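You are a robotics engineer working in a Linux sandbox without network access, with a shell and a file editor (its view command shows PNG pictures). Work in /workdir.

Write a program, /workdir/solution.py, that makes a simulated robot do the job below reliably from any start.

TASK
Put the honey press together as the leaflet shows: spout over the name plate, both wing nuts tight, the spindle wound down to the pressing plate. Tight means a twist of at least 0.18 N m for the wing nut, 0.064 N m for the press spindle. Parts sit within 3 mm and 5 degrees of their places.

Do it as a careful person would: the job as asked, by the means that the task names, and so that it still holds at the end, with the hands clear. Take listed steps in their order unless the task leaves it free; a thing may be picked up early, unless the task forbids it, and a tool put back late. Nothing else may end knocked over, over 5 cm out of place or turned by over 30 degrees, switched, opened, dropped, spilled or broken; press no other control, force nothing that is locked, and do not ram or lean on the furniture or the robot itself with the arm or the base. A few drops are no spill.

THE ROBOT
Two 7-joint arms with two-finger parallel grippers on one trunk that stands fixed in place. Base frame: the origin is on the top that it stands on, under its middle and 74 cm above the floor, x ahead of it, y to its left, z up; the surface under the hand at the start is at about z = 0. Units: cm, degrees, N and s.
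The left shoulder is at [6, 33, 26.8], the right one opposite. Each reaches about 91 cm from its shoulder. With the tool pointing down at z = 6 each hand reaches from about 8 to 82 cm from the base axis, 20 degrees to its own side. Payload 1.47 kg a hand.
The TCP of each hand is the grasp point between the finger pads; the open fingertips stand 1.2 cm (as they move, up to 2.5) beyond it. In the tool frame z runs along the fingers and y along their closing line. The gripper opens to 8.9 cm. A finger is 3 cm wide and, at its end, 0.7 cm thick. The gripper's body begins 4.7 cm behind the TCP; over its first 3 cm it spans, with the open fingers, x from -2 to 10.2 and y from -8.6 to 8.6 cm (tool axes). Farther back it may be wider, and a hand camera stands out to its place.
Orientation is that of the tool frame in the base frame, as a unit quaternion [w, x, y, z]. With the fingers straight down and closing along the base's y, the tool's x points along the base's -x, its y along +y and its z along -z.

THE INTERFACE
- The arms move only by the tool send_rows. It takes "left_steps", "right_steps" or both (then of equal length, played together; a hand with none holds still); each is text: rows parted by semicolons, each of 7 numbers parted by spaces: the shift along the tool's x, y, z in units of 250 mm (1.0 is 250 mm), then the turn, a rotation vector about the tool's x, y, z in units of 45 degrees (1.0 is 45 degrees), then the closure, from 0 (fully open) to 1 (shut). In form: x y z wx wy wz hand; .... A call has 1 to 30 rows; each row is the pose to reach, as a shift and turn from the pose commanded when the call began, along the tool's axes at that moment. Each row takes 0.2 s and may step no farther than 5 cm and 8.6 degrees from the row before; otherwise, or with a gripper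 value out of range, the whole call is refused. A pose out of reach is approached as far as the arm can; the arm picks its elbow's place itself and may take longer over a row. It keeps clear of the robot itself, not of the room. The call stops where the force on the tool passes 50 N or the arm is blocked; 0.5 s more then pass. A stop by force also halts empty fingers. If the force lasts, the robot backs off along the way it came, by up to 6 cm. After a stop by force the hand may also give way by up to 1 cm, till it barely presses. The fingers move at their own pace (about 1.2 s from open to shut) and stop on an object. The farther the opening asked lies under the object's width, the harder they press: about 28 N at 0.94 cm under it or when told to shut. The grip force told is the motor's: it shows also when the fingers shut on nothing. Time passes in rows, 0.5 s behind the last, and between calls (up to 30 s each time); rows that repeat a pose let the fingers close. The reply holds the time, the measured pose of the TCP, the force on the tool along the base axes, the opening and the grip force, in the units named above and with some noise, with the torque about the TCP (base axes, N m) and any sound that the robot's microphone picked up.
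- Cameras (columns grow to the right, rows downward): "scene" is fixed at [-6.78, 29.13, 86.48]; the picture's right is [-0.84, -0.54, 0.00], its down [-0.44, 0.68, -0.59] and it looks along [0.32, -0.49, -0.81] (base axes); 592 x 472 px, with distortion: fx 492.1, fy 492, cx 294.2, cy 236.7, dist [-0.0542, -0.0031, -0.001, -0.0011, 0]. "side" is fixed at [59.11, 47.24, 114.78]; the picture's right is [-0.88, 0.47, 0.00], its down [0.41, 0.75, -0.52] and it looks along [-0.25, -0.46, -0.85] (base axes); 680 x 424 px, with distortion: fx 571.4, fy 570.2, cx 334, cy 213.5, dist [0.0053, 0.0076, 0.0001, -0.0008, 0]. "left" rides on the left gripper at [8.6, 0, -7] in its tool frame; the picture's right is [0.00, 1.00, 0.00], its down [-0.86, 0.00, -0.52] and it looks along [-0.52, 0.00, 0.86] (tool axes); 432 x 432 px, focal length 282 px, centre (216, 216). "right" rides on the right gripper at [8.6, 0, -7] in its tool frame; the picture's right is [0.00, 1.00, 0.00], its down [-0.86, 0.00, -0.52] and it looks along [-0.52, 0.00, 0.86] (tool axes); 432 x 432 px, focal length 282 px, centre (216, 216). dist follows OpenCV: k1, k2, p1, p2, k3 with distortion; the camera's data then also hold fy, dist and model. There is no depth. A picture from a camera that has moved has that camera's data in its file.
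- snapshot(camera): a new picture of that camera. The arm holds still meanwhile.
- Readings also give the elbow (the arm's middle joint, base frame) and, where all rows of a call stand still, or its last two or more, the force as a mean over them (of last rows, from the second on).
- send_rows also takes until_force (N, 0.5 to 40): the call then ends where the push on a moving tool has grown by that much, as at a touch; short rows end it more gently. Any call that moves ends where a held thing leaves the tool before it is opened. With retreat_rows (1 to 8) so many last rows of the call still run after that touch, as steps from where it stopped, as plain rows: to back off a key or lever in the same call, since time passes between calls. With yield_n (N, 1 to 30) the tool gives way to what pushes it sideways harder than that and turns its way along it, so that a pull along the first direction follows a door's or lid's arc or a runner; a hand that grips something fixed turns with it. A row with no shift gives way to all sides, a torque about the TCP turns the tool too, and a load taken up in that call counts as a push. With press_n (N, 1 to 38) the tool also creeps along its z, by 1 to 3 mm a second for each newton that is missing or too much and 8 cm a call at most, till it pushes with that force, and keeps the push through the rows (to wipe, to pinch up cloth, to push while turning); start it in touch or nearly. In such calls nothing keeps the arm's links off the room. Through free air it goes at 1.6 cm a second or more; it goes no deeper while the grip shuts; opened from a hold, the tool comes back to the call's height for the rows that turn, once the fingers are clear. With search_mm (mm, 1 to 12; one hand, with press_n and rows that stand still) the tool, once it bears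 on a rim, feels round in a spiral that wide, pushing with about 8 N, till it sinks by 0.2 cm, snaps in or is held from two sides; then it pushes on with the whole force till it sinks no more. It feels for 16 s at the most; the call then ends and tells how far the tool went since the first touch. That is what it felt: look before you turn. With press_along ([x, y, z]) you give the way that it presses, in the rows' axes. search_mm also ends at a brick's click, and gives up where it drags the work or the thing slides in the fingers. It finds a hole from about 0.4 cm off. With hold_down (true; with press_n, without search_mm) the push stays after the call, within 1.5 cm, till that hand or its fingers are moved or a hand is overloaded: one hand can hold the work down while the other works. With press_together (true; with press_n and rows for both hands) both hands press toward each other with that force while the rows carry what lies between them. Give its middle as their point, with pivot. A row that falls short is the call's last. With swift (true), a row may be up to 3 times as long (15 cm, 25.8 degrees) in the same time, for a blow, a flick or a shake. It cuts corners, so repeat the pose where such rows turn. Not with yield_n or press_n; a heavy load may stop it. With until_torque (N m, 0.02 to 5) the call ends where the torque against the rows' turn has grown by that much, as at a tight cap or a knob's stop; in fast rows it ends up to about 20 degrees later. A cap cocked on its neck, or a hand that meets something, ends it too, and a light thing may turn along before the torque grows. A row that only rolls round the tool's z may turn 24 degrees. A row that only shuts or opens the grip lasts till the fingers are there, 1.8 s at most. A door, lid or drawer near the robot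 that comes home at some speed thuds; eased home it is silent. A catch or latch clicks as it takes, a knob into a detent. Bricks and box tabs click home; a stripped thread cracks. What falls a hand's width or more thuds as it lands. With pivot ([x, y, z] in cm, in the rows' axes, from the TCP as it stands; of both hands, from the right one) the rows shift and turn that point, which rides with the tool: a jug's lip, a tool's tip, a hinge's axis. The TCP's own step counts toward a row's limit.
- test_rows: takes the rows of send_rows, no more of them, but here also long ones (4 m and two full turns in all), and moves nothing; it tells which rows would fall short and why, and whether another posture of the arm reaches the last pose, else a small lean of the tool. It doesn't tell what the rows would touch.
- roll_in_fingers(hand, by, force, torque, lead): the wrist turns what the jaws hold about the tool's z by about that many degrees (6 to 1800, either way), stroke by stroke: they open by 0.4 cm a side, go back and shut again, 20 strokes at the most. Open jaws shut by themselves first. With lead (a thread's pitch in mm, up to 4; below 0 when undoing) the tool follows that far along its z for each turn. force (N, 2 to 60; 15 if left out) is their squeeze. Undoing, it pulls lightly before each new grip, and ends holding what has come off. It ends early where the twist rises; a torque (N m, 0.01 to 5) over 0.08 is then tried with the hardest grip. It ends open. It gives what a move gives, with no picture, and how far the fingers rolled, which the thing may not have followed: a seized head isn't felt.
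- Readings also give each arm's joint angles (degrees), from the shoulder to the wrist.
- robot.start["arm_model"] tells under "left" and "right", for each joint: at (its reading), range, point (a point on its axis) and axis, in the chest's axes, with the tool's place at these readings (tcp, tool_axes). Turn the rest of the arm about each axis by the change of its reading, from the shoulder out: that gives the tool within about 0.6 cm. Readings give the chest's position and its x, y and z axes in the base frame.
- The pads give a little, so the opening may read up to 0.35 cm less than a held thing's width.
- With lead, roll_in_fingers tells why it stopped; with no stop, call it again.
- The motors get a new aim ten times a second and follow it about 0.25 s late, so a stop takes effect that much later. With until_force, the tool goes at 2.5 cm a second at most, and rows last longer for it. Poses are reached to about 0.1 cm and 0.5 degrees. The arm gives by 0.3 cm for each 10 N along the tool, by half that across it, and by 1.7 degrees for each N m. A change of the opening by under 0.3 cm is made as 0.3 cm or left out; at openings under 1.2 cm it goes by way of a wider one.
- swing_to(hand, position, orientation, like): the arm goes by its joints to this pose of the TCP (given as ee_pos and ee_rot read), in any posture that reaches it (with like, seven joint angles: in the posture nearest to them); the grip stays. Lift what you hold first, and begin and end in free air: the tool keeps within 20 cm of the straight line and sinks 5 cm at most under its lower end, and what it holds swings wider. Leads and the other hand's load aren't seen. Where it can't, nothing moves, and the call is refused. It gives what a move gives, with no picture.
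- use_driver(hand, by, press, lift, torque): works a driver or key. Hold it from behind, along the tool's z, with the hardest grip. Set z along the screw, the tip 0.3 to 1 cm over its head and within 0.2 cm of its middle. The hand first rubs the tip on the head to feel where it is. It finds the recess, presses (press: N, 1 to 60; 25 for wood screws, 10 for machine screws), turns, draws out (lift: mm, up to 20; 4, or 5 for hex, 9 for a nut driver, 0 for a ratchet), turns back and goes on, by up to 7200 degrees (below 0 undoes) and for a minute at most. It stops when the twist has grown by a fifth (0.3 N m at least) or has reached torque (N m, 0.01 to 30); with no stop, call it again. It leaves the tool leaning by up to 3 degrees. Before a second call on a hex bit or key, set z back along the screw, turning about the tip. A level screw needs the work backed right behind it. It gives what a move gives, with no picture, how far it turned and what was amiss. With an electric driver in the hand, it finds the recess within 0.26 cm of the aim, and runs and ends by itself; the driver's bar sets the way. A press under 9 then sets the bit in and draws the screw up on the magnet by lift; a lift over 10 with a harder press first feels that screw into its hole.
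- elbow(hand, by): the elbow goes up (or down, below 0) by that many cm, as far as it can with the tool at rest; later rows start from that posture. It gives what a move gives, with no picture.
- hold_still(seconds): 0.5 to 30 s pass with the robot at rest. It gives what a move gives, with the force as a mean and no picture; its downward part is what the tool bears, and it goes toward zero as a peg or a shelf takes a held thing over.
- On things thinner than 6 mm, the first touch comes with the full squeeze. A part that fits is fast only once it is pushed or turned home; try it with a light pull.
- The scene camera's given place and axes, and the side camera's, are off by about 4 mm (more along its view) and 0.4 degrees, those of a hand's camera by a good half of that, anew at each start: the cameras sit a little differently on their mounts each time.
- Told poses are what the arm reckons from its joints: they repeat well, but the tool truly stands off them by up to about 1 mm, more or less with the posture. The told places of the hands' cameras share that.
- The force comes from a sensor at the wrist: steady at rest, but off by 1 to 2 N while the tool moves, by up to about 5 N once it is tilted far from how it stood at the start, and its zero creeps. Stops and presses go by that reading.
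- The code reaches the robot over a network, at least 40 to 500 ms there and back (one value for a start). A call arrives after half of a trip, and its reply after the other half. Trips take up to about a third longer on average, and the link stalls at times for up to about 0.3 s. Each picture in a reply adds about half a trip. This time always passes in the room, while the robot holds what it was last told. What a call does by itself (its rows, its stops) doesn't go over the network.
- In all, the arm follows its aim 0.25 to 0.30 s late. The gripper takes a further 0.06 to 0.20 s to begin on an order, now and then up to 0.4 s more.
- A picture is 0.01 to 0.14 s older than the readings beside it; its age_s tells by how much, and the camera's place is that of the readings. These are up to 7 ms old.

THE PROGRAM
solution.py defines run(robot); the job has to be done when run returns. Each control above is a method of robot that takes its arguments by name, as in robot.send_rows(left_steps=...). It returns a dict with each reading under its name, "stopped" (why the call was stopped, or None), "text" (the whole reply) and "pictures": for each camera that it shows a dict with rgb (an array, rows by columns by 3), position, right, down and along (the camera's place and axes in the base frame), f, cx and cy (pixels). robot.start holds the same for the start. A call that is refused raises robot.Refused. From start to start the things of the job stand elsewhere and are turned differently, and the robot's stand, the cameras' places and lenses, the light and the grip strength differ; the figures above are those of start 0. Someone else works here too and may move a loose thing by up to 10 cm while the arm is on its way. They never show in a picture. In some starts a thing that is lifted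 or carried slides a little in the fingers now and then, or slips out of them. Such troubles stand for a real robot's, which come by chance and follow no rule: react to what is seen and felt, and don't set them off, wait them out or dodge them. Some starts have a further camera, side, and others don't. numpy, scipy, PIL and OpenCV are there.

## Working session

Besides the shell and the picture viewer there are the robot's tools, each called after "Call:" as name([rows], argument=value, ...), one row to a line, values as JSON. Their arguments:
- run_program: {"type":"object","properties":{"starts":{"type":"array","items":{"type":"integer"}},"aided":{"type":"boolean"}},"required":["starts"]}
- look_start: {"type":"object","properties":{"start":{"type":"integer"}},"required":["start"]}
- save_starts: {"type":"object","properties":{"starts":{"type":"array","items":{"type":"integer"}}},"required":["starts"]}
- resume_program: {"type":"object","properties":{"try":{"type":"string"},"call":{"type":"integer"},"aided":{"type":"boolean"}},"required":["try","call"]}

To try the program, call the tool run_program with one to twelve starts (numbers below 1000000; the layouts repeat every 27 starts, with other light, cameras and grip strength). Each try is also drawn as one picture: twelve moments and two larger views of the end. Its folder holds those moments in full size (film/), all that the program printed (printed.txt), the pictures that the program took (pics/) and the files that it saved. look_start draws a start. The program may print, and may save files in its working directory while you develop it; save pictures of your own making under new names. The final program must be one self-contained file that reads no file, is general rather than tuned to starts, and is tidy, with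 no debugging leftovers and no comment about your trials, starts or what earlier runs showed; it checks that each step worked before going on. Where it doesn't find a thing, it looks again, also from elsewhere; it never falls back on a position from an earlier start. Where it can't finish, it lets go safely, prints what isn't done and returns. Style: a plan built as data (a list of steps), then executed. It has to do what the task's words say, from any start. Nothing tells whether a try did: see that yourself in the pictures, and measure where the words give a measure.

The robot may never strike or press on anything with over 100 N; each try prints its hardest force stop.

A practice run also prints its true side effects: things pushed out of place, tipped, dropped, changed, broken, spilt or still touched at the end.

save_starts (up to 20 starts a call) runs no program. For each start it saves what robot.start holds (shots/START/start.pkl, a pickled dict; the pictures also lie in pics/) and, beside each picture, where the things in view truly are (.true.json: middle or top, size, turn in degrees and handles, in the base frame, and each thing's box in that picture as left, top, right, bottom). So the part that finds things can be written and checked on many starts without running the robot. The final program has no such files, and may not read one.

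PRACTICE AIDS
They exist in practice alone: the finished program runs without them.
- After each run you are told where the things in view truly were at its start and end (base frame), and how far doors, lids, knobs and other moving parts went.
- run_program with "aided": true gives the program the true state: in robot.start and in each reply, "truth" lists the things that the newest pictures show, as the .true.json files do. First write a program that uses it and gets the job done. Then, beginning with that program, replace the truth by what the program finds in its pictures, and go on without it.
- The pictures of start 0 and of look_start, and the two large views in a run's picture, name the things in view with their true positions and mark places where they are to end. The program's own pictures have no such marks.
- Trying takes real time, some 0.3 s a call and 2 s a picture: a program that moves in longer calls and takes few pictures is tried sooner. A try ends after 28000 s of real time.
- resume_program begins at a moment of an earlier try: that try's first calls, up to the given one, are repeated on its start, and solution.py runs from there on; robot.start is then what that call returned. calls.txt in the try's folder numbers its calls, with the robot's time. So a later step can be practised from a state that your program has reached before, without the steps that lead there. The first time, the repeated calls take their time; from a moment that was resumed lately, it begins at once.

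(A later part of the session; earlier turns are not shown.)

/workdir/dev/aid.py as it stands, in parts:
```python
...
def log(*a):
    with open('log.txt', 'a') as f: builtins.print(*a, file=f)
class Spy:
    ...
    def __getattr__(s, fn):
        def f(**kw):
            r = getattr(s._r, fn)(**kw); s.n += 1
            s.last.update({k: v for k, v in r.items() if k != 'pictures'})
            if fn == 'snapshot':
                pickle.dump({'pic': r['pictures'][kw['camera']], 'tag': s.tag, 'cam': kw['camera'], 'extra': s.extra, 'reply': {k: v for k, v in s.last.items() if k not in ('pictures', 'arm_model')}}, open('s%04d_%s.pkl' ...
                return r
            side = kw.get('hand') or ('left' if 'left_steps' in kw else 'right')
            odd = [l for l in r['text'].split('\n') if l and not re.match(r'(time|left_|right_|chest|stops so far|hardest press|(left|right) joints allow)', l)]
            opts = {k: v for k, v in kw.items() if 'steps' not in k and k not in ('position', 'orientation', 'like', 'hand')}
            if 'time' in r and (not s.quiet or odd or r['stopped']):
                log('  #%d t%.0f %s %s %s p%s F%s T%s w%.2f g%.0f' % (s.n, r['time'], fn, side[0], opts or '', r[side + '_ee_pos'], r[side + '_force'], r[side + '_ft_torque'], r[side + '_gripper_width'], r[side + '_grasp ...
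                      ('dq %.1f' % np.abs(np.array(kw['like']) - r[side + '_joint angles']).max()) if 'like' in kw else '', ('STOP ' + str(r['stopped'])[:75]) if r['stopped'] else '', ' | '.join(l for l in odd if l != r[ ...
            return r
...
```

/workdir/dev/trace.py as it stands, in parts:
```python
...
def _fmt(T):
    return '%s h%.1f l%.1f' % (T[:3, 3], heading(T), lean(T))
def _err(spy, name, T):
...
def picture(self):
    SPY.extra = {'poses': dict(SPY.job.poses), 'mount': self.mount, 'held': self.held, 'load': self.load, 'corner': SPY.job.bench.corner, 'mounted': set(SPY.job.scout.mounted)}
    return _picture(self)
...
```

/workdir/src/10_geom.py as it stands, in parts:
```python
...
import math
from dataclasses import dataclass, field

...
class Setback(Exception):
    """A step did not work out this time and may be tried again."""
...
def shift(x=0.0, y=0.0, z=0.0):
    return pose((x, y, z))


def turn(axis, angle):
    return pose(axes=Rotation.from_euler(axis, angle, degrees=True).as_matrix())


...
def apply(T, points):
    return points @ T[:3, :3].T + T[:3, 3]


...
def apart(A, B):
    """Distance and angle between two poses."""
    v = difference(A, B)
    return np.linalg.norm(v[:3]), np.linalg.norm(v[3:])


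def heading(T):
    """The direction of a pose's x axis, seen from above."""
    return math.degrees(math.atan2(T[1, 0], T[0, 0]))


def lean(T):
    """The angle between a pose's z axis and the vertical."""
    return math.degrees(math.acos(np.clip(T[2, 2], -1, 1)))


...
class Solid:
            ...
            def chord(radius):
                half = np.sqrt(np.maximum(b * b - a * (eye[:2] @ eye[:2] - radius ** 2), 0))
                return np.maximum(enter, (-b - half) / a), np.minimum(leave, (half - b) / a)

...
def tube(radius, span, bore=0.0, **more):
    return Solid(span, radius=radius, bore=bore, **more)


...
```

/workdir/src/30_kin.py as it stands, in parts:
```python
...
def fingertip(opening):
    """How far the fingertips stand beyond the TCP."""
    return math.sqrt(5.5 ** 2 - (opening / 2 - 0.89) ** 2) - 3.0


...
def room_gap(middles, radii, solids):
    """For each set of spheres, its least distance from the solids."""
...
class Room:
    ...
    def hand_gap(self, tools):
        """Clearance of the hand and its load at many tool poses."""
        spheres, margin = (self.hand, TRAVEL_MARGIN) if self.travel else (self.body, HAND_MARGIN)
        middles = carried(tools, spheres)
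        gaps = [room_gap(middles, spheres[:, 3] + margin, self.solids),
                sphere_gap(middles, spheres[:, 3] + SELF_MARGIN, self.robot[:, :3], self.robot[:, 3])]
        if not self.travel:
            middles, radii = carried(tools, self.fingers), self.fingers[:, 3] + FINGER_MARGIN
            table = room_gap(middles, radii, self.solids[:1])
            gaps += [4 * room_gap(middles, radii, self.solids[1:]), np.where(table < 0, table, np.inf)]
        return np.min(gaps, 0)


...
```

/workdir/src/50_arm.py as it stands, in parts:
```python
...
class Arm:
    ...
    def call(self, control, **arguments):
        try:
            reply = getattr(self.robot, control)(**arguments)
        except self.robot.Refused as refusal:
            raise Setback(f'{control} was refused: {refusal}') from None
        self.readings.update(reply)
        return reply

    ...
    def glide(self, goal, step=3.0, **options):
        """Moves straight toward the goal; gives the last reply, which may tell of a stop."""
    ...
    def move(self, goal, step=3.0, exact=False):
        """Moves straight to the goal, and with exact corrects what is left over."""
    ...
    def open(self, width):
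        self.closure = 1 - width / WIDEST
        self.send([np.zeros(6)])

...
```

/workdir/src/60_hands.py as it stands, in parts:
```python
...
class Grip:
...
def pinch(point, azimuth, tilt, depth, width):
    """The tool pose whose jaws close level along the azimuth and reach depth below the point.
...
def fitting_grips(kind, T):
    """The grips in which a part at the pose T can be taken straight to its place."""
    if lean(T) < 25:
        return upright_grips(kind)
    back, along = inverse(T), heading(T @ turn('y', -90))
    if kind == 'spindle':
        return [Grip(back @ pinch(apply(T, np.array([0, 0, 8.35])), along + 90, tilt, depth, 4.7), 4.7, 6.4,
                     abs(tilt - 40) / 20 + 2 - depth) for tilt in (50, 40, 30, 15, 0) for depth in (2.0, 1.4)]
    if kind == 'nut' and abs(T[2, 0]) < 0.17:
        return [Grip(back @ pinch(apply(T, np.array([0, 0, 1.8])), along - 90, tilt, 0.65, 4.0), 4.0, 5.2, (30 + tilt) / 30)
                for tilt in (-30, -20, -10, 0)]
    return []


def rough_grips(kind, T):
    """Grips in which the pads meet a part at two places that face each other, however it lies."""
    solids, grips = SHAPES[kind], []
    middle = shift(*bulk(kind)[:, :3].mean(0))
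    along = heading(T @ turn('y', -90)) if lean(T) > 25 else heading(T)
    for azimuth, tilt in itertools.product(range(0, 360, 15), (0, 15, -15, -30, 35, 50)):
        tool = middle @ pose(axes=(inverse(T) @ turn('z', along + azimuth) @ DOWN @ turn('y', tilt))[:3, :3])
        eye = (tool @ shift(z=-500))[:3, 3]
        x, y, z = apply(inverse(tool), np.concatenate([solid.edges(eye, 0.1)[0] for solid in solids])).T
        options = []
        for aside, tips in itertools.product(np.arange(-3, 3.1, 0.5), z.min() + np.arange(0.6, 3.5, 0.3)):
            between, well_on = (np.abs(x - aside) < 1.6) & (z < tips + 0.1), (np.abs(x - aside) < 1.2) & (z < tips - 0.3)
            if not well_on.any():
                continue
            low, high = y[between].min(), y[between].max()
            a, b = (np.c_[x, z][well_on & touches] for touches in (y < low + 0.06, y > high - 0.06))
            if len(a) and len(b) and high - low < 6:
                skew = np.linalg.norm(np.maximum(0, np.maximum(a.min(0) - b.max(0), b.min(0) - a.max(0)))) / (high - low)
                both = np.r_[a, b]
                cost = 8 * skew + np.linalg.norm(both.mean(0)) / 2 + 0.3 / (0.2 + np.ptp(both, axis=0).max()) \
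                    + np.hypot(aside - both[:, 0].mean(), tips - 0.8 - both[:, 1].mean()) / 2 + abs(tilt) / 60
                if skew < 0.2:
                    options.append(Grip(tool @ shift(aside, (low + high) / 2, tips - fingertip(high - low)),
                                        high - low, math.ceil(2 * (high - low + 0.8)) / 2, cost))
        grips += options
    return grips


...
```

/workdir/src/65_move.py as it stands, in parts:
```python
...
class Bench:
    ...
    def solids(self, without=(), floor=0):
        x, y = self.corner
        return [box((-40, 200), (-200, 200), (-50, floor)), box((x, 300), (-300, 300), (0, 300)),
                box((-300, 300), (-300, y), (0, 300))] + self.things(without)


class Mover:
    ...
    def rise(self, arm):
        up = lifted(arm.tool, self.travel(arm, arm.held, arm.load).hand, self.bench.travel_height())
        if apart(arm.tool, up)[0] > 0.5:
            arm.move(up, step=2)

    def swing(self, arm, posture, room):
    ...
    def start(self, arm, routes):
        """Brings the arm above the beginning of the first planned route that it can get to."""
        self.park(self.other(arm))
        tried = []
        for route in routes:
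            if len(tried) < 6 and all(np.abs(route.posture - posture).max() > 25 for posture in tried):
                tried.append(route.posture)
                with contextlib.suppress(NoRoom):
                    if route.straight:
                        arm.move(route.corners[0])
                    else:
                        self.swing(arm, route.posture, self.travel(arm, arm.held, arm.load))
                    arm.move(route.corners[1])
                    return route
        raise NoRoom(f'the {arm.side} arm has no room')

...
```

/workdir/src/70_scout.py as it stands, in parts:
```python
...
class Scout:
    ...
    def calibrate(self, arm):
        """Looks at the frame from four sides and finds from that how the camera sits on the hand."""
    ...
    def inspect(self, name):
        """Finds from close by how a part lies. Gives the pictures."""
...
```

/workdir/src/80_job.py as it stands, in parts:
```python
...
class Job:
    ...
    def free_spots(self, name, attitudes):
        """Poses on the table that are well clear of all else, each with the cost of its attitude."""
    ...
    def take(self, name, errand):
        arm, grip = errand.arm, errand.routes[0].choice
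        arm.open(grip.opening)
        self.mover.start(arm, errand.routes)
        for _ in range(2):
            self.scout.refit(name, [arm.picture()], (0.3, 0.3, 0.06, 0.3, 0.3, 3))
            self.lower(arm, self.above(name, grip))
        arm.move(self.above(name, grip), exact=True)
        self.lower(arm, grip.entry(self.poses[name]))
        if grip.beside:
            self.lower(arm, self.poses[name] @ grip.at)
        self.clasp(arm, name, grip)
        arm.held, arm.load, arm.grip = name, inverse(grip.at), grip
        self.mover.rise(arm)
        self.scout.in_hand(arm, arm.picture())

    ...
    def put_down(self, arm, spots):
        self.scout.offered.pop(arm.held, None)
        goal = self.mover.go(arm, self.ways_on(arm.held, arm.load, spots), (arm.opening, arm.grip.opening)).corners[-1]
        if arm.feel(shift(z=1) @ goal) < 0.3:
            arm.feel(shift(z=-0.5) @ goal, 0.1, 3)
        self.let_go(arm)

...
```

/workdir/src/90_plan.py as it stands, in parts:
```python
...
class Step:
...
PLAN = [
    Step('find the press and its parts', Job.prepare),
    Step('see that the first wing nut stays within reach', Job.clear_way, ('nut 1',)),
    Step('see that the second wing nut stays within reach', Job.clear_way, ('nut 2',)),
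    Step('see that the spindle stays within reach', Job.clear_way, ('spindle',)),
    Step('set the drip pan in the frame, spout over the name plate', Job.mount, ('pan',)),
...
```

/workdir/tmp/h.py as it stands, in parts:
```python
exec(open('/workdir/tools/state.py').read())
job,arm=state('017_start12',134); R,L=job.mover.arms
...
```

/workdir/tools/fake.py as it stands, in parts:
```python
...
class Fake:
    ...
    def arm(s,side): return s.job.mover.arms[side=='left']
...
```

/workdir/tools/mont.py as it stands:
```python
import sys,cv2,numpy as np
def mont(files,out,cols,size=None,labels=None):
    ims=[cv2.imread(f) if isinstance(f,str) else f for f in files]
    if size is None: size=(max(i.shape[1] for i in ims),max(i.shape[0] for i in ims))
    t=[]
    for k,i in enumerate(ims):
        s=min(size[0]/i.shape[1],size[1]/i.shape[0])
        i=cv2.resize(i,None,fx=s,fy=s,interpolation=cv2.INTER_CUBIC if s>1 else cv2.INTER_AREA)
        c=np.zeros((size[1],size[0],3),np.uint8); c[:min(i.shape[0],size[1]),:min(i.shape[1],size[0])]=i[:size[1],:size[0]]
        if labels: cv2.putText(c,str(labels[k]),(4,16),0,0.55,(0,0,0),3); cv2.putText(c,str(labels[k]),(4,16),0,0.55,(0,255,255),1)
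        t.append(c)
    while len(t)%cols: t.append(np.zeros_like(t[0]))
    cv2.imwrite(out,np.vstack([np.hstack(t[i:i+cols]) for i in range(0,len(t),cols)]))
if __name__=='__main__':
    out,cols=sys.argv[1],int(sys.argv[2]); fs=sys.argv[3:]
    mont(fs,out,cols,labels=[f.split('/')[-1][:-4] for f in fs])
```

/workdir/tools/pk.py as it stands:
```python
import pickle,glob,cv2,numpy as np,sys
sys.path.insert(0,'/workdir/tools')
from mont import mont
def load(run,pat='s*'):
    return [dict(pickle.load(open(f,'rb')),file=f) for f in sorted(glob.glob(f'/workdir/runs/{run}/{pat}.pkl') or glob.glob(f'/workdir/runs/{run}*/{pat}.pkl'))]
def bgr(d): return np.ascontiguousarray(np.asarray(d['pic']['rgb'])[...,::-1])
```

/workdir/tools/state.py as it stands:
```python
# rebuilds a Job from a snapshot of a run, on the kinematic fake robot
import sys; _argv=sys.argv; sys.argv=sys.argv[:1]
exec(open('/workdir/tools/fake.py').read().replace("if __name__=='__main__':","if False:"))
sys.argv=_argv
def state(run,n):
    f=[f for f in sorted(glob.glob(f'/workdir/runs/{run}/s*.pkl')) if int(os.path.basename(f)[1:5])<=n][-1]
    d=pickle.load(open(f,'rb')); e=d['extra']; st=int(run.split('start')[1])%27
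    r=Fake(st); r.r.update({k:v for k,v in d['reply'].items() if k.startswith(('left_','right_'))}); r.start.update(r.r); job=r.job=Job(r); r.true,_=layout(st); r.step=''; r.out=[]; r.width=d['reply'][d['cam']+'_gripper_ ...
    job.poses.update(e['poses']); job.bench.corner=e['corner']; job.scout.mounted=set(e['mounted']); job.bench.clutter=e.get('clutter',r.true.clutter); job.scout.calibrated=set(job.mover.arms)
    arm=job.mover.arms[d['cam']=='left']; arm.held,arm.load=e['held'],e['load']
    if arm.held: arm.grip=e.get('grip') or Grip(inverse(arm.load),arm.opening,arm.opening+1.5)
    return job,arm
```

```bash
cd /workdir && cat tools/dv.py tools/lay.py; grep -v '^  #' runs/017_start16/log.txt | grep -v '^>\|^!!!' | grep -n 'nut' | cut -c1-200 | sed -n 1,50p
```

```text
import glob,json,sys,os
os.chdir('/workdir'); sys.path.insert(0,'/workdir/tools')
exec(''.join(open(f).read() for f in sorted(glob.glob('/workdir/src/*.py')))+open('/workdir/dev/aid.py').read())
from pk import load,bgr
from mont import mont
class FakeArm:
    def __init__(s,side): s.side=side; s.mount=np.zeros(6); s.opening=8.88
def views(run,pat='s*'):
    arms={n:FakeArm(n) for n in('left','right')}; V=[]
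    for d in load(run,pat):
        if d['cam'] in arms:
            a=arms[d['cam']]; a.opening=d['reply'].get(d['cam']+'_gripper_width',8.88)
            v=View(d['pic'],a); v.tag=d['tag']; v.d=d; v.n=int(os.path.basename(d['file'])[1:].split('_')[0]); V.append(v)
    return V
def overlay(v,items,size=600,pad=12,crop=True):
    px=[v.outline(s,inverse(v.camera)@T,step=3)[1] for s,T in items]
    A=np.concatenate(px) if px else []
    if crop and len(A): c=(A.min(0)+A.max(0))/2; h=(A.max(0)-A.min(0)).max()/2+pad
    else: c=v.middle; h=216
    k=size/(2*h); M=np.array([[k,0,size/2-k*c[0]],[0,k,size/2-k*c[1]]])
    im=cv2.warpAffine(np.uint8(v.rgb[...,::-1]),M,(size,size),flags=cv2.INTER_CUBIC)
    for j,P in enumerate(px):
        for p in P@M[:,:2].T+M[:,2]: cv2.circle(im,(int(p[0]*16),int(p[1]*16)),14,[(255,0,0),(255,0,255),(0,255,0)][j%3],-1,cv2.LINE_AA,4)
    return im
def truth(st):
    th={}
    for f in glob.glob(f'shots/{st}/pics/*.true.json'):
        for t in json.load(open(f))['things']: th[(t['name'],tuple(t['centre']))]=t
    return list(th.values())
RUNS=sorted(os.path.basename(r) for r in glob.glob('runs/01[23]_*'))
# offline layouts for the planner
exec(open('/workdir/tools/dv.py').read())
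import pickle
class NoRobot:
    class Refused(Exception): pass
    def __init__(s,st): s.start=pickle.load(open(f'/workdir/shots/{st}/start.pkl','rb'))
def layout(st):
    b=Bench(); W=true_world(truth(st))
    for k,L in W.items():
        for i,T in enumerate(L): b.poses[k if k!='nut' else f'nut {i+1}']=T
    b.poses.update({n:T for (k,n),T in pickle.load(open('/workdir/tmp/fitted.pkl','rb')).items() if k==st})
    x,y=b.poses['frame'][:2,3]
    b.corner=np.array([x+39.5,y-37.5])
    b.clutter=[tube(t['size'][0]/2,(0,t['size'][2]),at=shift(*t['centre'][:2])) for t in truth(st) if t['name'] not in NAMES]
    m=Mover(NoRobot(st),b)
    return b,m
def setq(arm,q):
    T=arm.chain.frames(np.array(q,float))[0,7]; x,y,z,w=Rotation.from_matrix(T[:3,:3]).as_quat()
    arm.readings.update({arm.side+'_joint angles':list(q),arm.side+'_ee_pos':list(T[:3,3]),arm.side+'_ee_rot':[w,x,y,z]})
10:    found nut 1 [47.49 -4.68  0.94] h-96.9 l93.8 sup 0.56 n440
11:    found nut 2 [50.17  6.81  0.92] h-81.8 l92.3 sup 0.53 n262
13:    inspected nut 1 [47.41 -4.61  0.95] h-97.2 l89.5 sup 0.54 n157 err[0.02 0.02 0.05] dh-0.2
14:    errand nut 1 4 seat none
15:    errand nut 1 483 aside none
16:    errand nut 1 3372 aside right tilt 0 w1.2 q [-11.   8.  49. 108.  -7.  67. -43.]
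17:    errand nut 1 4 seat right tilt 30 w4.0 q [ 27.  -5.  49. 125. -31.  55. -87.]
18:    inspected nut 2 [50.09  6.87  0.96] h-81.8 l89.4 sup 0.52 n155 err[-0.    0.02  0.06] dh0.2
19:    errand nut 2 4 seat right tilt 0 w4.0 q [  -8.   45.   75.   86.  -43.   82. -119.]
84:    found nut 1 [47.43 -4.82  0.97] h-99.1 l94.0 sup 0.54 n207
85:    found nut 2 [50.05  6.78  1.06] h-80.2 l92.7 sup 0.53 n150
104:    inspected nut 1 [47.42 -4.62  0.92] h-96.8 l89.9 sup 0.56 n160 err[0.02 0.01 0.02] dh0.2
105:    sits nut 1 False
106:    errand nut 1 4 seat none
107:    errand nut 1 465 aside none
108:    errand nut 1 3320 aside right tilt 0 w1.2 q [-83. -12. 114. 108.  12.  67. -57.]
109:    errand nut 1 4 seat right tilt 30 w4.0 q [-52.   0. 121. 122. -36.  53. -90.]
110:    refit nut 1 [47.43 -4.68  0.92] h-97.4 l89.9 sup 0.66 n44 d[ 0.05 -0.   -0.02  0.   -0.68  0.  ] err[ 0.04 -0.04  0.02] dh-0.4
111:    refit nut 1 [47.43 -4.71  0.92] h-98.0 l89.9 sup 0.54 n68 d[ 0.04 -0.   -0.   -0.   -0.58 -0.06] err[ 0.04 -0.08  0.02] dh-1.0
112:    in hand nut 1 [47.37 -4.51 21.2 ] h-98.9 l89.9 sups [0.54 0.54 0.53 0.51 0.5  0.3  0.5  0.5  0.5  0.51 0.39] n43 d [ 0.22  0.1  -0.   -0.    0.51  1.89] err[-0.01  0.06  0.  ] dh0.1
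113:    inspected nut 1 [34.05 10.63  0.92] h-89.4 l90.1 sup 0.57 n149 err[ 0.05 -0.09  0.02] dh-0.4
114:    sits nut 1 False
115:    errand nut 1 0 seat none
116:    errand nut 1 0 aside none
117:    errand nut 1 1687 aside right tilt 0 w1.2 q [-71. -17. 123. 102.  15.  70. -43.]
118:    errand nut 1 4 seat right tilt 30 w4.0 q [ -44.  -26.  107.  111.   -3.   49. -111.]
119:    refit nut 1 [34.04 10.63  0.91] h-89.5 l90.2 sup 0.66 n42 d[-0.   -0.01  0.01  0.04 -0.12 -0.  ] err[ 0.04 -0.09  0.01] dh-0.5
120:    refit nut 1 [33.99 10.59  0.91] h-90.4 l90.3 sup 0.56 n69 d[ 0.03 -0.01  0.05 -0.21 -0.85 -0.  ] err[-0.01 -0.13  0.01] dh-1.4
121:    in hand nut 1 [34.05 10.67 21.65] h-89.6 l90.1 sups [0.55 0.55 0.53 0.52 0.41 0.37 0.48 0.5  0.46 0.36 0.5 ] n40 d [ 0.17 -0.01 -0.    0.03 -0.82  1.12] err[-0.05  0.07  0.05] dh0.4
122:    inspected nut 1 [34.02 16.58  0.92] h-88.4 l89.8 sup 0.58 n147 err[ 0.02 -0.06  0.02] dh-0.4
123:    sits nut 1 False
124:    errand nut 1 0 seat none
125:    errand nut 1 0 aside none
126:    errand nut 1 1698 aside right tilt 0 w1.2 q [-78. -29. 127.  87.  23.  75. -45.]
127:    errand nut 1 4 seat right tilt 30 w4.0 q [ -55.  -32.  109.  106.    6.   47. -122.]
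128:    refit nut 1 [34.01 16.59  0.9 ] h-88.4 l89.8 sup 0.66 n46 d[-0.02 -0.01  0.01  0.03 -0.01 -0.  ] err[ 0.01 -0.05  0.  ] dh-0.4
129:    refit nut 1 [33.99 16.54  0.91] h-89.4 l89.9 sup 0.58 n69 d[ 0.05 -0.01  0.03 -0.22 -0.87  0.  ] err[-0.01 -0.1   0.01] dh-1.4
130:    in hand nut 1 [33.86 16.7  21.57] h-89.0 l89.5 sups [0.62 0.62 0.58 0.59 0.55 0.37 0.58 0.58 0.55 0.33 0.6 ] n38 d [ 0.1   0.05 -0.01  0.17 -0.08  1.19] err[-0.04  0.08 -0.03] dh0.0
131:    inspected nut 1 [40.03 16.66  0.9 ] h-88.1 l89.7 sup 0.58 n149 err[ 0.03 -0.08  0.  ] dh-0.1
132:    sits nut 1 False
133:    errand nut 1 0 seat none
134:    errand nut 1 0 aside none
135:    errand nut 1 1699 aside right tilt 0 w1.2 q [-78. -53. 101.  75.  52.  91. 118.]
136:    errand nut 1 4 seat right tilt 30 w4.0 q [-44. -45.  90. 117.  62.  44. 153.]
137:    refit nut 1 [40.04 16.7   0.89] h-88.5 l89.9 sup 0.61 n47 d[-0.04 -0.   -0.01  0.04 -0.41  0.  ] err[ 0.04 -0.04 -0.01] dh-0.5
138:    refit nut 1 [40.   16.65  0.9 ] h-88.4 l89.8 sup 0.60 n71 d[ 0.05 -0.01  0.04 -0.1   0.09 -0.02] err[ 0.   -0.09 -0.  ] dh-0.4
139:    in hand nut 1 [39.92 16.71 21.65] h-88.3 l90.0 sups [0.57 0.57 0.56 0.56 0.44 0.38 0.55 0.45 0.55 0.41 0.37] n58 d [ 0.06  0.   -0.01 -0.46 -0.04 -0.08] err[-0.08 -0.03  0.05] dh-0.3
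140:    inspected nut 1 [39.53 17.31  0.88] h-43.5 l89.2 sup 0.58 n149 err[-0.02 -0.1  -0.02] dh-0.5
141:    sits nut 1 False
150:    found nut 1 [50.19  6.79  0.93] h-81.9 l94.4 sup 0.57 n167
```

```bash
cd /workdir && grep -n 'inspected nut 2 \[21.84  9.81' -B6 runs/017_start11/log.txt | cut -c1-160; sed -n 178,190p <(grep -v '^  #' runs/017_start11/log.txt | grep -v '^>\|^!!!') | cut -c1-200; cat > tmp/a.py <<'E'
exec(open('/workdir/tools/dv.py').read())
last=None
for d in load('017_start11')[-60:]+load('017_start16')[-60:]:
    for n in ('nut 1','nut 2'):
        T=d['extra']['poses'].get(n)
        if T is not None and lean(T)>45 and d['tag'] in('take','inspect'):
            print(os.path.basename(d['file']),n,T[:3,3],'roll %.1f'%np.degrees(np.arcsin(T[2,0])),T[2,:3])
E
python3 tmp/a.py | awk '{k=$2$3$4$5$6$7$8$9; if(k!=p[$3]) print; p[$3]=k}' | head -50
```

```text
1065-  #899 t1420 hold_still r {'seconds': 0.5} p[19.45, 10.27, 10.21] F[0.4, -0.1, 0.4] T[0.01, 0.07, -0.01] w8.83 g0    
1066-  #901 t1422 send_rows r  p[19.43, 10.24, 21.52] F[0.3, 0.0, 0.5] T[0.0, 0.05, -0.01] w8.83 g0    
1067-  #902 t1426 send_rows r  p[21.46, 9.43, 21.5] F[-0.1, 0.0, 0.4] T[0.0, 0.01, 0.0] w8.83 g0    
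1068-  #903 t1427 send_rows r  p[21.61, 9.36, 21.46] F[0.5, -0.2, 0.1] T[0.02, 0.08, -0.01] w8.83 g0    
1069-  #904 t1429 send_rows r  p[21.57, 9.32, 10.27] F[0.5, -0.1, 0.3] T[0.01, 0.09, -0.01] w8.83 g0    
1070-  #905 t1430 hold_still r {'seconds': 0.5} p[21.58, 9.33, 10.3] F[0.0, -0.1, 0.2] T[0.01, 0.01, 0.0] w8.83 g0    
1071:    inspected nut 2 [21.84  9.81  0.91] h-111.8 l90.0 sup 0.62 n156 err[ 0.02 -0.08  0.01] dh0.2
!! put_on: swing_to was refused: it found no way there; nothing moved
    found frame [ 32.96 -10.56   0.  ] h-0.3 l0.0 sup 0.59 n194
    found basket [ 32.92 -10.54   2.2 ] h29.7 l0.0 sup 0.64 n105
    found pan [ 32.9  -10.56   1.8 ] h178.6 l0.0 sup 0.61 n154
    found plate [ 32.94 -10.54   7.4 ] h-30.6 l0.0 sup 0.59 n174
    found bar [ 33.   -10.59  13.5 ] h89.8 l0.0 sup 0.65 n378
    found nut 1 [ 32.96 -18.36  15.1 ] h-173.8 l0.0 sup 0.61 n154
    found leaflet [61.23 -9.22  0.03] h-0.5 l0.3 sup 0.59 n336
    found rest [ 45.55 -11.32   0.01] h91.5 l0.0 sup 0.47 n750
    found spindle [ 45.34 -11.49   0.82] h2.4 l1.6 sup 0.62 n151
    found nut 2 [21.84  9.88  0.87] h-110.3 l90.4 sup 0.58 n154
    corner [ 72.4 -48. ] clutter [(array([38.2, 40.1]), 3.6), (array([40.6, 37.3]), 3.1), (array([46.2, 42.1]), 3.1), (array([22.6, 44.1]), 3.1)]
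    inspected nut 2 [21.84  9.81  0.91] h-111.8 l90.0 sup 0.62 n156 err[ 0.02 -0.08  0.01] dh0.2
s1003_inspect.pkl nut 2 [20.91  9.5  12.77] roll 0.1 [0. 1. 0.]
s1015_take.pkl nut 2 [20.52  9.52  0.88] roll -10.9 [-0.19  0.98 -0.01]
s1018_take.pkl nut 2 [20.51  9.51  0.87] roll -10.9 [-0.19  0.98 -0.  ]
s1066_inspect.pkl nut 2 [20.44  9.7   0.82] roll -8.7 [-0.15  0.99  0.03]
s1078_take.pkl nut 2 [20.48  9.67  0.9 ] roll -18.9 [-0.32  0.95 -0.01]
s1081_take.pkl nut 2 [20.47  9.68  0.9 ] roll -18.8 [-0.32  0.95 -0.01]
s1090_take.pkl nut 2 [20.53  9.68  0.91] roll -18.9 [-0.32  0.95 -0.  ]
s1101_inspect.pkl nut 2 [21.07  9.54  0.93] roll -0.5 [-0.01  1.   -0.  ]
s1113_take.pkl nut 2 [21.37  9.5   0.88] roll 18.7 [ 0.32  0.95 -0.01]
s1116_take.pkl nut 2 [21.36  9.46  0.88] roll 18.6 [ 0.32  0.95 -0.01]
s1124_take.pkl nut 2 [21.35  9.48  0.84] roll 18.6 [ 0.32  0.95 -0.  ]
s1166_inspect.pkl nut 2 [32.47  4.26  0.82] roll 4.5 [0.08 1.   0.01]
s1211_inspect.pkl nut 2 [32.31  4.26  0.81] roll 7.6 [ 0.13  0.99 -0.01]
s1257_inspect.pkl nut 2 [32.4   4.24  0.84] roll 4.6 [ 0.08  1.   -0.  ]
s1350_inspect.pkl nut 2 [32.32  4.24  0.73] roll 2.8 [0.05 1.   0.01]
s0849_take.pkl nut 1 [39.49  9.57  0.88] roll -18.8 [-0.32  0.95  0.  ]
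s0860_inspect.pkl nut 1 [29.28 18.81  0.86] roll 0.1 [0. 1. 0.]
s0872_take.pkl nut 1 [29.15 18.94  0.86] roll -18.5 [-0.32  0.95  0.01]
s0875_take.pkl nut 1 [29.15 18.9   0.88] roll -18.6 [-0.32  0.95  0.01]
s0883_take.pkl nut 1 [29.17 18.92  0.91] roll -18.6 [-0.32  0.95  0.01]
s0894_inspect.pkl nut 1 [29.33 18.83  0.88] roll -0.2 [-0.  1. -0.]
s0940_inspect.pkl nut 1 [29.58 18.49  0.81] roll 6.3 [0.11 0.99 0.02]
s0986_inspect.pkl nut 1 [29.54 18.44  0.99] roll 4.6 [0.08 1.   0.02]
s0998_take.pkl nut 1 [29.54 18.48  0.89] roll 18.3 [ 0.31  0.95 -0.02]
s1001_take.pkl nut 1 [29.54 18.44  0.88] roll 18.3 [ 0.31  0.95 -0.02]
s1011_take.pkl nut 1 [29.52 18.49  0.93] roll 18.4 [ 0.32  0.95 -0.02]
s1022_inspect.pkl nut 1 [35.42 15.74  0.83] roll -0.3 [-0.01  1.   -0.  ]
s1034_take.pkl nut 1 [35.66 15.51  0.89] roll 18.3 [0.31 0.95 0.  ]
s1037_take.pkl nut 1 [35.67 15.51  0.88] roll 18.3 [0.31 0.95 0.  ]
s1046_take.pkl nut 1 [35.66 15.53  0.9 ] roll 18.4 [0.31 0.95 0.  ]
s1057_inspect.pkl nut 1 [41.33 15.81  0.89] roll 0.0 [0. 1. 0.]
s1069_take.pkl nut 1 [41.53 15.54  0.9 ] roll 18.2 [ 0.31  0.95 -0.01]
s1072_take.pkl nut 1 [41.51 15.54  0.9 ] roll 18.2 [ 0.31  0.95 -0.02]
s1080_take.pkl nut 1 [41.54 15.56  0.91] roll 18.2 [ 0.31  0.95 -0.01]
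s1091_inspect.pkl nut 1 [41.33 15.81  0.84] roll 0.0 [0. 1. 0.]
s1103_take.pkl nut 1 [41.54 15.59  0.87] roll 18.3 [ 0.31  0.95 -0.  ]
s1106_take.pkl nut 1 [41.53 15.58  0.87] roll 18.3 [ 0.31  0.95 -0.01]
s1116_take.pkl nut 1 [41.53 15.6   0.89] roll 18.3 [ 0.31  0.95 -0.01]
s1127_inspect.pkl nut 1 [42.71 15.78  0.59] roll 0.1 [ 0.  1. -0.]
s1172_inspect.pkl nut 1 [42.67 15.51  0.7 ] roll -5.0 [-0.09  1.   -0.04]
s1217_inspect.pkl nut 1 [42.67 15.5   0.78] roll -4.3 [-0.07  1.   -0.04]
```

```bash
cd /workdir && cp -r src bak/src3 && python3 - <<'E'
import re
def sub(f,a,b):
    s=open(f).read(); assert s.count(a)==1,(f,a,s.count(a)); open(f,'w').write(s.replace(a,b))
sub('src/60_hands.py',"""    if kind == 'nut' and abs(T[2, 0]) < 0.17:
        return [Grip(back @ pinch(apply(T, np.array([0, 0, 1.8])), along - 90, tilt, 0.65, 4.0), 4.0, 5.2, (30 + tilt) / 30)
                for tilt in (-30, -20, -10, 0)]
""","""    if kind == 'nut' and abs(T[2, 0]) < 0.4:
        point = apply(T, np.array([0, 0, 1.8])) - [0, 0, 2 * abs(T[2, 0])]      # as low as the lower wing's tip
        return [Grip(back @ pinch(point, along - 90, tilt, min(0.65, point[2] + 0.1), 4.0), 4.0, 5.2, (30 + tilt) / 30)
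                for tilt in (-30, -20, -10, 0)]
""")
sub('src/60_hands.py',"""                if skew < 0.2:
                    options.append(Grip(tool @ shift(aside, (low + high) / 2, tips - fingertip(high - low)),
                                        high - low, math.ceil(2 * (high - low + 0.8)) / 2, cost))
        grips += options
""","""                ends = tool @ shift(aside, (low + high) / 2, tips)
                if skew < 0.2 and (T @ ends)[2, 3] > 0.1 + 1.5 * abs((T @ ends)[2, 0]):
                    grips.append(Grip(ends @ shift(z=-fingertip(high - low)), high - low,
                                      math.ceil(2 * (high - low + 0.8)) / 2, cost))
""")
sub('src/60_hands.py',"""        options = []
""","")
sub('src/30_kin.py',"""            table = room_gap(middles, radii, self.solids[:1])
""","""            table = room_gap(middles, radii - 0.25, self.solids[:1])    # the fingertips may touch it
""")
sub('src/50_arm.py',"""        if np.linalg.norm(path[:, :3, 3] - chord, axis=1).max() > 14 or path[:, 2, 3].min() < chord[:, 2].min() - 3 \\
                or np.abs(posture - start)[:4].max() > 90:
            return self.swing((start + posture) / 2) and self.swing(posture)
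        x, y, z, w = Rotation.from_matrix(path[-1, :3, :3]).as_quat()
        reply = self.call('swing_to', hand=self.side, position=path[-1, :3, 3].tolist(),
                          orientation=[w, x, y, z], like=posture.tolist())
        self.aim = self.tool
""","""        reply = None
        if np.linalg.norm(path[:, :3, 3] - chord, axis=1).max() < 14 and path[:, 2, 3].min() > chord[:, 2].min() - 3 \\
                and np.abs(posture - start)[:4].max() < 90:
            x, y, z, w = Rotation.from_matrix(path[-1, :3, :3]).as_quat()
            with contextlib.suppress(Setback):
                reply = self.call('swing_to', hand=self.side, position=path[-1, :3, 3].tolist(),
                                  orientation=[w, x, y, z], like=posture.tolist())
        if reply is None:
            return np.abs(posture - start).max() > 30 and self.swing((start + posture) / 2) and self.swing(posture)
        self.aim = self.tool
""")
sub('src/65_move.py',"""        if apart(arm.tool, up)[0] > 0.5:
            arm.move(up, step=2)
""","""        if apart(arm.tool, up)[0] > 0.5 and arm.glide(up, step=2)['stopped']:
            raise Setback(f'the {arm.side} arm cannot rise')
""")
sub('src/65_move.py',"""        tried = []
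        for route in routes:""","""        tried, before = [], arm.joints
        for route in routes:""")
sub('src/65_move.py',"""                    if route.straight:
""","""                    if route.straight and np.abs(arm.joints - before).max() < 3:
""")
sub('src/80_job.py',"""        arm, grip = errand.arm, errand.routes[0].choice
        arm.open(grip.opening)
        self.mover.start(arm, errand.routes)
""","""        arm, routes, grip = errand.arm, errand.routes, errand.routes[0].choice
        if arm not in self.scout.calibrated:
            self.scout.calibrate(arm)
            routes = [dataclasses.replace(route, straight=False) for route in routes]
        arm.open(grip.opening)
        self.mover.start(arm, routes)
""")
sub('src/10_geom.py',"from dataclasses import dataclass, field","from dataclasses import dataclass, replace")
sub('src/80_job.py',"dataclasses.replace","replace")
sub('dev/aid.py',"""            r = getattr(s._r, fn)(**kw); s.n += 1
""","""            try: r = getattr(s._r, fn)(**kw); s.n += 1
            except s.Refused as e:
                log('REFUSED after #%d' % s.n, fn, str(e)[:90], {k: np.round(v, 1) if isinstance(v, list) else str(v)[:60] for k, v in kw.items()}, s.last.get(kw.get('hand', 'right') + '_joint angles')); raise
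""")
sub('dev/trace.py',"""'mounted': set(SPY.job.scout.mounted)}""","""'mounted': set(SPY.job.scout.mounted),
                 'tubes': [(c.at[:2, 3], c.radius, c.span[1]) for c in SPY.job.bench.clutter if c.radius], 'grip': self.grip and vars(self.grip)}""")
sub('dev/trace.py',"""    return '%s h%.1f l%.1f' % (T[:3, 3], heading(T), lean(T))""","""    return '%s h%.1f l%.1f' % (T[:3, 3], heading(T), lean(T)) + (' r%.0f' % np.degrees(np.arcsin(T[2, 0])) if lean(T) > 45 else '')""")
sub('tools/state.py',"e.get('clutter',r.true.clutter)","[tube(r_,(0,h),at=shift(*c)) for c,r_,h in e['tubes']] if 'tubes' in e else r.true.clutter")
sub('tools/state.py',"e.get('grip') or Grip(","Grip(**e['grip']) if e.get('grip') else Grip(")
E
grep -n "field" src/*.py; cat > dev/ex11.py <<'E'

# experiment: put a lying nut down again (it rolls), then take it to its stud
def roll_test(job, name):
    for k in range(3):
        job.scout.inspect(name)
        T = job.poses[name]
        if lean(T) < 45: return
        grips = fitting_grips('nut', T)
        errand = job.errand(name, grips, job.free_spots(name, [turn('x', 90)]))
        if not errand: raise Setback('no errand')
        job.take(name, errand)
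        job.put_down(errand.arm, errand.spots)
PLAN[:] = [PLAN[0], Step('roll 1', roll_test, ('nut 1',)), PLAN[8], Step('roll 2', roll_test, ('nut 2',)), PLAN[10]]
ATTEMPTS = 2
E
tools/build.sh dev/aid.py dev/trace.py dev/ex11.py; python3 tools/summ.py | cut -c1-220 | head -30
```

```text
2095 solution.py
== 0 ['scene', 'right', 'left', 'side'] L [45.96, 5.5, 22.7] R [44.49, -33.61, 31.57] chest [-0.0, 0.01, 26.8] scene [-6.78 29.13 86.48]
   comb basket          [26.6, -36.8, 4.0] [8.6, 8.6, 8.0] 175.0 0
   cone strainer        [27.0, 39.5, 4.0] [9.4, 9.4, 8.0] -90.0 0
   cross bar            [44.2, 7.6, 1.2] [19.4, 3.0, 2.4] 81.0 0
   drip pan             [20.1, 10.4, 1.5] [11.6, 14.6, 3.0] 114.0 0
   feed lid             [41.5, 39.0, 5.0] [12.5, 12.5, 10.0] 90.0 0
   honey press frame    [33.0, -10.5, 8.0] [20.0, 13.5, 16.0] -90.0 0
   honey press leaflet  [61.2, -9.3, 13.3] [42.0, 19.3, 26.5] -89.0 0
   press spindle        [18.7, -15.6, 1.7] [5.0, 5.0, 9.2] 1.0 75
   pressing plate       [38.5, -33.1, 2.4] [7.8, 7.8, 4.8] -133.0 0
   spindle rest         [46.2, -13.5, 2.0] [14.0, 4.4, 4.0] -90.0 0
   wing nut             [36.3, 8.3, 0.9] [4.0, 1.8, 2.2] -5.0 90
   wing nut             [38.0, -23.3, 0.9] [4.0, 1.8, 2.2] -21.0 90
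== 1 ['scene', 'right', 'left', 'side'] L [45.39, 9.06, 26.06] R [42.5, -31.21, 34.05] chest [-0.01, -0.02, 26.81] scene [ 10.39 165.8  140.76]
   comb basket          [17.5, -26.3, 4.0] [8.6, 8.6, 8.0] 115.0 0
   cone strainer        [27.0, 39.5, 4.0] [9.4, 9.4, 8.0] -90.0 0
   cross bar            [44.4, 10.2, 1.2] [19.4, 3.0, 2.4] -88.0 0
   drip pan             [29.4, 21.9, 1.5] [11.6, 14.6, 3.0] -161.0 0
   feed lid             [41.5, 39.0, 5.0] [12.5, 12.5, 10.0] 90.0 0
   honey press frame    [33.0, -10.5, 8.0] [20.0, 13.5, 16.0] -90.0 0
   honey press leaflet  [60.8, 0.0, 13.3] [42.0, 19.3, 26.5] -90.0 0
   press spindle        [44.9, -23.8, 5.4] [5.0, 5.0, 9.2] 82.0 0
   pressing plate       [36.5, -39.2, 2.4] [7.8, 7.8, 4.8] -166.0 0
   spindle rest         [44.9, -23.8, 2.0] [14.0, 4.4, 4.0] -98.0 0
   wing nut             [31.7, 8.8, 0.9] [4.0, 1.8, 2.2] 45.0 90
   wing nut             [44.2, -28.7, 1.9] [4.0, 1.8, 2.2] 172.0 0
== 2 ['scene', 'right', 'left', 'side'] L [46.27, 0.89, 31.68] R [44.16, -36.95, 34.76] chest [-0.02, 0.0, 26.8] scene [-11.24  29.96  87.66]
   comb basket          [14.4, -20.7, 4.0] [8.6, 8.6, 8.0] 2.0 0
   cross bar            [37.0, 13.9, 1.2] [19.4, 3.0, 2.4] 85.0 0
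   drip pan             [19.6, 10.3, 1.5] [11.6, 14.6, 3.0] 168.0 0
```

Call:
run_program(starts=[0,11,2,6], aided=true)

```text
start 0: the program ran to its end; ended at 208 s after 131 calls; force stops 0; side effects: none; picture: runs/018_start0/film.png
truly, at the start (base frame, cm): drip pan middle [20.1, 10.4, 1.5], turned 114.0 degrees; comb basket middle [26.6, -36.8, 4.0], turned 175.0 degrees; pressing plate middle [38.5, -33.1, 2.4], turned -133.0 degrees; cross bar middle [44.2, 7.6, 1.2], turned 81.0 degrees; wing nut middle [36.3, 8.3, 0.9], turned -5.0 degrees; wing nut middle [38.0, -23.3, 0.9], turned -21.0 degrees; press spindle middle [18.7, -15.6, 1.7], turned 1.0 degrees; honey press leaflet middle [61.2, -9.3, 13.3], turned -89.0 degrees; spindle rest middle [46.2, -13.5, 2.0], turned -90.0 degrees; honey press frame middle [33.0, -10.5, 8.0], turned -90.0 degrees; feed lid middle [41.5, 39.0, 5.0], turned 90.0 degrees; cone strainer middle [27.0, 39.5, 4.0], turned -90.0 degrees
truly, at the end (base frame, cm): drip pan middle [20.1, 10.4, 1.5], turned 114.0 degrees; comb basket middle [26.6, -36.8, 4.0], turned 175.0 degrees; pressing plate middle [38.5, -33.1, 2.4], turned -133.0 degrees; cross bar middle [44.2, 7.6, 1.2], turned 81.0 degrees; wing nut middle [36.3, 8.3, 0.9], turned -5.0 degrees; wing nut middle [29.1, -26.3, 0.9], turned -2.0 degrees; press spindle middle [18.7, -15.6, 1.7], turned 1.0 degrees; honey press frame middle [33.0, -10.5, 8.0], turned -90.0 degrees; spindle rest middle [46.2, -13.5, 2.0], turned -90.0 degrees; honey press leaflet middle [61.2, -9.3, 13.3], turned -89.0 degrees; feed lid middle [41.5, 39.0, 5.0], turned 90.0 degrees
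roll 1: the nut is no longer where it was
roll 1: no errand
Not done: roll 1; start the first wing nut; roll 2; start the second wing nut
calls 131 cpu 21

start 11: the program ran to its end; ended at 237 s after 161 calls; force stops 0; side effects: none; picture: runs/018_start11/film.png
truly, at the start (base frame, cm): drip pan middle [24.8, 11.0, 1.5], turned -85.0 degrees; comb basket middle [18.7, -23.0, 4.0], turned 168.0 degrees; pressing plate middle [44.8, -27.6, 2.4], turned -81.0 degrees; cross bar middle [43.3, 11.7, 1.2], turned -92.0 degrees; wing nut middle [20.8, -5.2, 0.9], turned -67.0 degrees; wing nut middle [33.1, -39.5, 0.9], turned -116.0 degrees; press spindle middle [45.5, -11.3, 5.4], turned 92.0 degrees; honey press frame middle [33.0, -10.5, 8.0], turned -90.0 degrees; honey press leaflet middle [61.1, -9.2, 13.3], turned -90.0 degrees; spindle rest middle [45.5, -11.3, 2.0], turned -88.0 degrees; feed lid middle [41.5, 39.0, 5.0], turned 90.0 degrees; cone strainer middle [27.0, 39.5, 4.0], turned -90.0 degrees
truly, at the end (base frame, cm): drip pan middle [24.8, 11.0, 1.5], turned -85.0 degrees; comb basket middle [18.7, -23.0, 4.0], turned 168.0 degrees; pressing plate middle [44.8, -27.6, 2.4], turned -81.0 degrees; cross bar middle [43.3, 11.7, 1.2], turned -92.0 degrees; wing nut middle [20.8, -5.2, 0.9], turned -67.0 degrees; wing nut middle [36.3, -37.8, 0.9], turned 90.0 degrees; press spindle middle [45.5, -11.3, 5.4], turned 92.0 degrees; honey press frame middle [33.0, -10.5, 8.0], turned -90.0 degrees; spindle rest middle [45.5, -11.3, 2.0], turned -88.0 degrees; honey press leaflet middle [61.1, -9.2, 13.3], turned -90.0 degrees; feed lid middle [41.5, 39.0, 5.0], turned 90.0 degrees
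roll 1: no errand
roll 1: no errand
Not done: roll 1; start the first wing nut; roll 2; start the second wing nut
calls 161 cpu 23

start 2: the program ran to its end; ended at 270 s after 174 calls; force stops 0; side effects: none; picture: runs/018_start2/film.png
truly, at the start (base frame, cm): drip pan middle [19.6, 10.3, 1.5], turned 168.0 degrees; comb basket middle [14.4, -20.7, 4.0], turned 2.0 degrees; pressing plate middle [28.7, -32.6, 2.4], turned 28.0 degrees; cross bar middle [37.0, 13.9, 1.2], turned 85.0 degrees; wing nut middle [46.3, -31.4, 0.9], turned -131.0 degrees; wing nut middle [38.5, -29.0, 0.9], turned 145.0 degrees; press spindle middle [46.1, -5.5, 2.0], turned -145.0 degrees; honey press leaflet middle [61.9, -10.5, 13.3], turned -90.0 degrees; spindle rest middle [46.2, -13.5, 2.0], turned -90.0 degrees; honey press frame middle [33.0, -10.5, 8.0], turned -90.0 degrees
truly, at the end (base frame, cm): drip pan middle [19.6, 10.3, 1.5], turned 168.0 degrees; comb basket middle [14.4, -20.7, 4.0], turned 2.0 degrees; pressing plate middle [28.7, -32.6, 2.4], turned 28.0 degrees; cross bar middle [37.0, 13.9, 1.2], turned 85.0 degrees; wing nut middle [44.7, -37.5, 0.9], turned -180.0 degrees; wing nut middle [40.6, -25.9, 0.9], turned 155.0 degrees; press spindle middle [46.1, -5.5, 2.0], turned -145.0 degrees; spindle rest middle [46.2, -13.5, 2.0], turned -90.0 degrees; honey press leaflet middle [61.9, -10.5, 13.3], turned -90.0 degrees; honey press frame middle [33.0, -10.5, 8.0], turned -90.0 degrees; feed lid middle [41.5, 39.0, 5.0], turned 90.0 degrees
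roll 1: the right arm cannot rise
roll 1: no errand
Not done: roll 1; start the first wing nut; roll 2; start the second wing nut
calls 174 cpu 23

start 6: the program ran to its end; ended at 252 s after 158 calls; force stops 0; side effects: none; picture: runs/018_start6/film.png
truly, at the start (base frame, cm): drip pan middle [18.6, 15.1, 1.5], turned -142.0 degrees; comb basket middle [26.8, -39.9, 4.0], turned 32.0 degrees; pressing plate middle [44.8, -27.1, 2.4], turned -78.0 degrees; cross bar middle [46.2, 12.5, 1.2], turned 94.0 degrees; wing nut middle [23.1, -9.9, 0.9], turned 87.0 degrees; wing nut middle [57.7, -35.9, 0.9], turned 125.0 degrees; press spindle middle [33.0, -28.2, 1.7], turned -47.0 degrees; honey press leaflet middle [61.1, -2.9, 13.3], turned -89.0 degrees; spindle rest middle [46.2, -13.5, 2.0], turned -90.0 degrees; honey press frame middle [33.0, -10.5, 8.0], turned -90.0 degrees; feed lid middle [41.5, 39.0, 5.0], turned 90.0 degrees
truly, at the end (base frame, cm): drip pan middle [18.6, 15.1, 1.5], turned -142.0 degrees; comb basket middle [26.8, -39.9, 4.0], turned 32.0 degrees; pressing plate middle [44.8, -27.1, 2.4], turned -78.0 degrees; cross bar middle [46.2, 12.5, 1.2], turned 94.0 degrees; wing nut middle [23.1, -9.9, 0.9], turned 87.0 degrees; wing nut middle [36.3, 10.5, 0.9], turned 179.0 degrees; press spindle middle [33.0, -28.2, 1.7], turned -47.0 degrees; honey press frame middle [33.0, -10.5, 8.0], turned -90.0 degrees; honey press leaflet middle [61.1, -2.9, 13.3], turned -89.0 degrees; spindle rest middle [46.2, -13.5, 2.0], turned -90.0 degrees; feed lid middle [41.5, 39.0, 5.0], turned 90.0 degrees; cone strainer middle [27.0, 39.5, 4.0], turned -90.0 degrees
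roll 1: no errand
roll 1: no errand
Not done: roll 1; start the first wing nut; roll 2; start the second wing nut
calls 158 cpu 21
```

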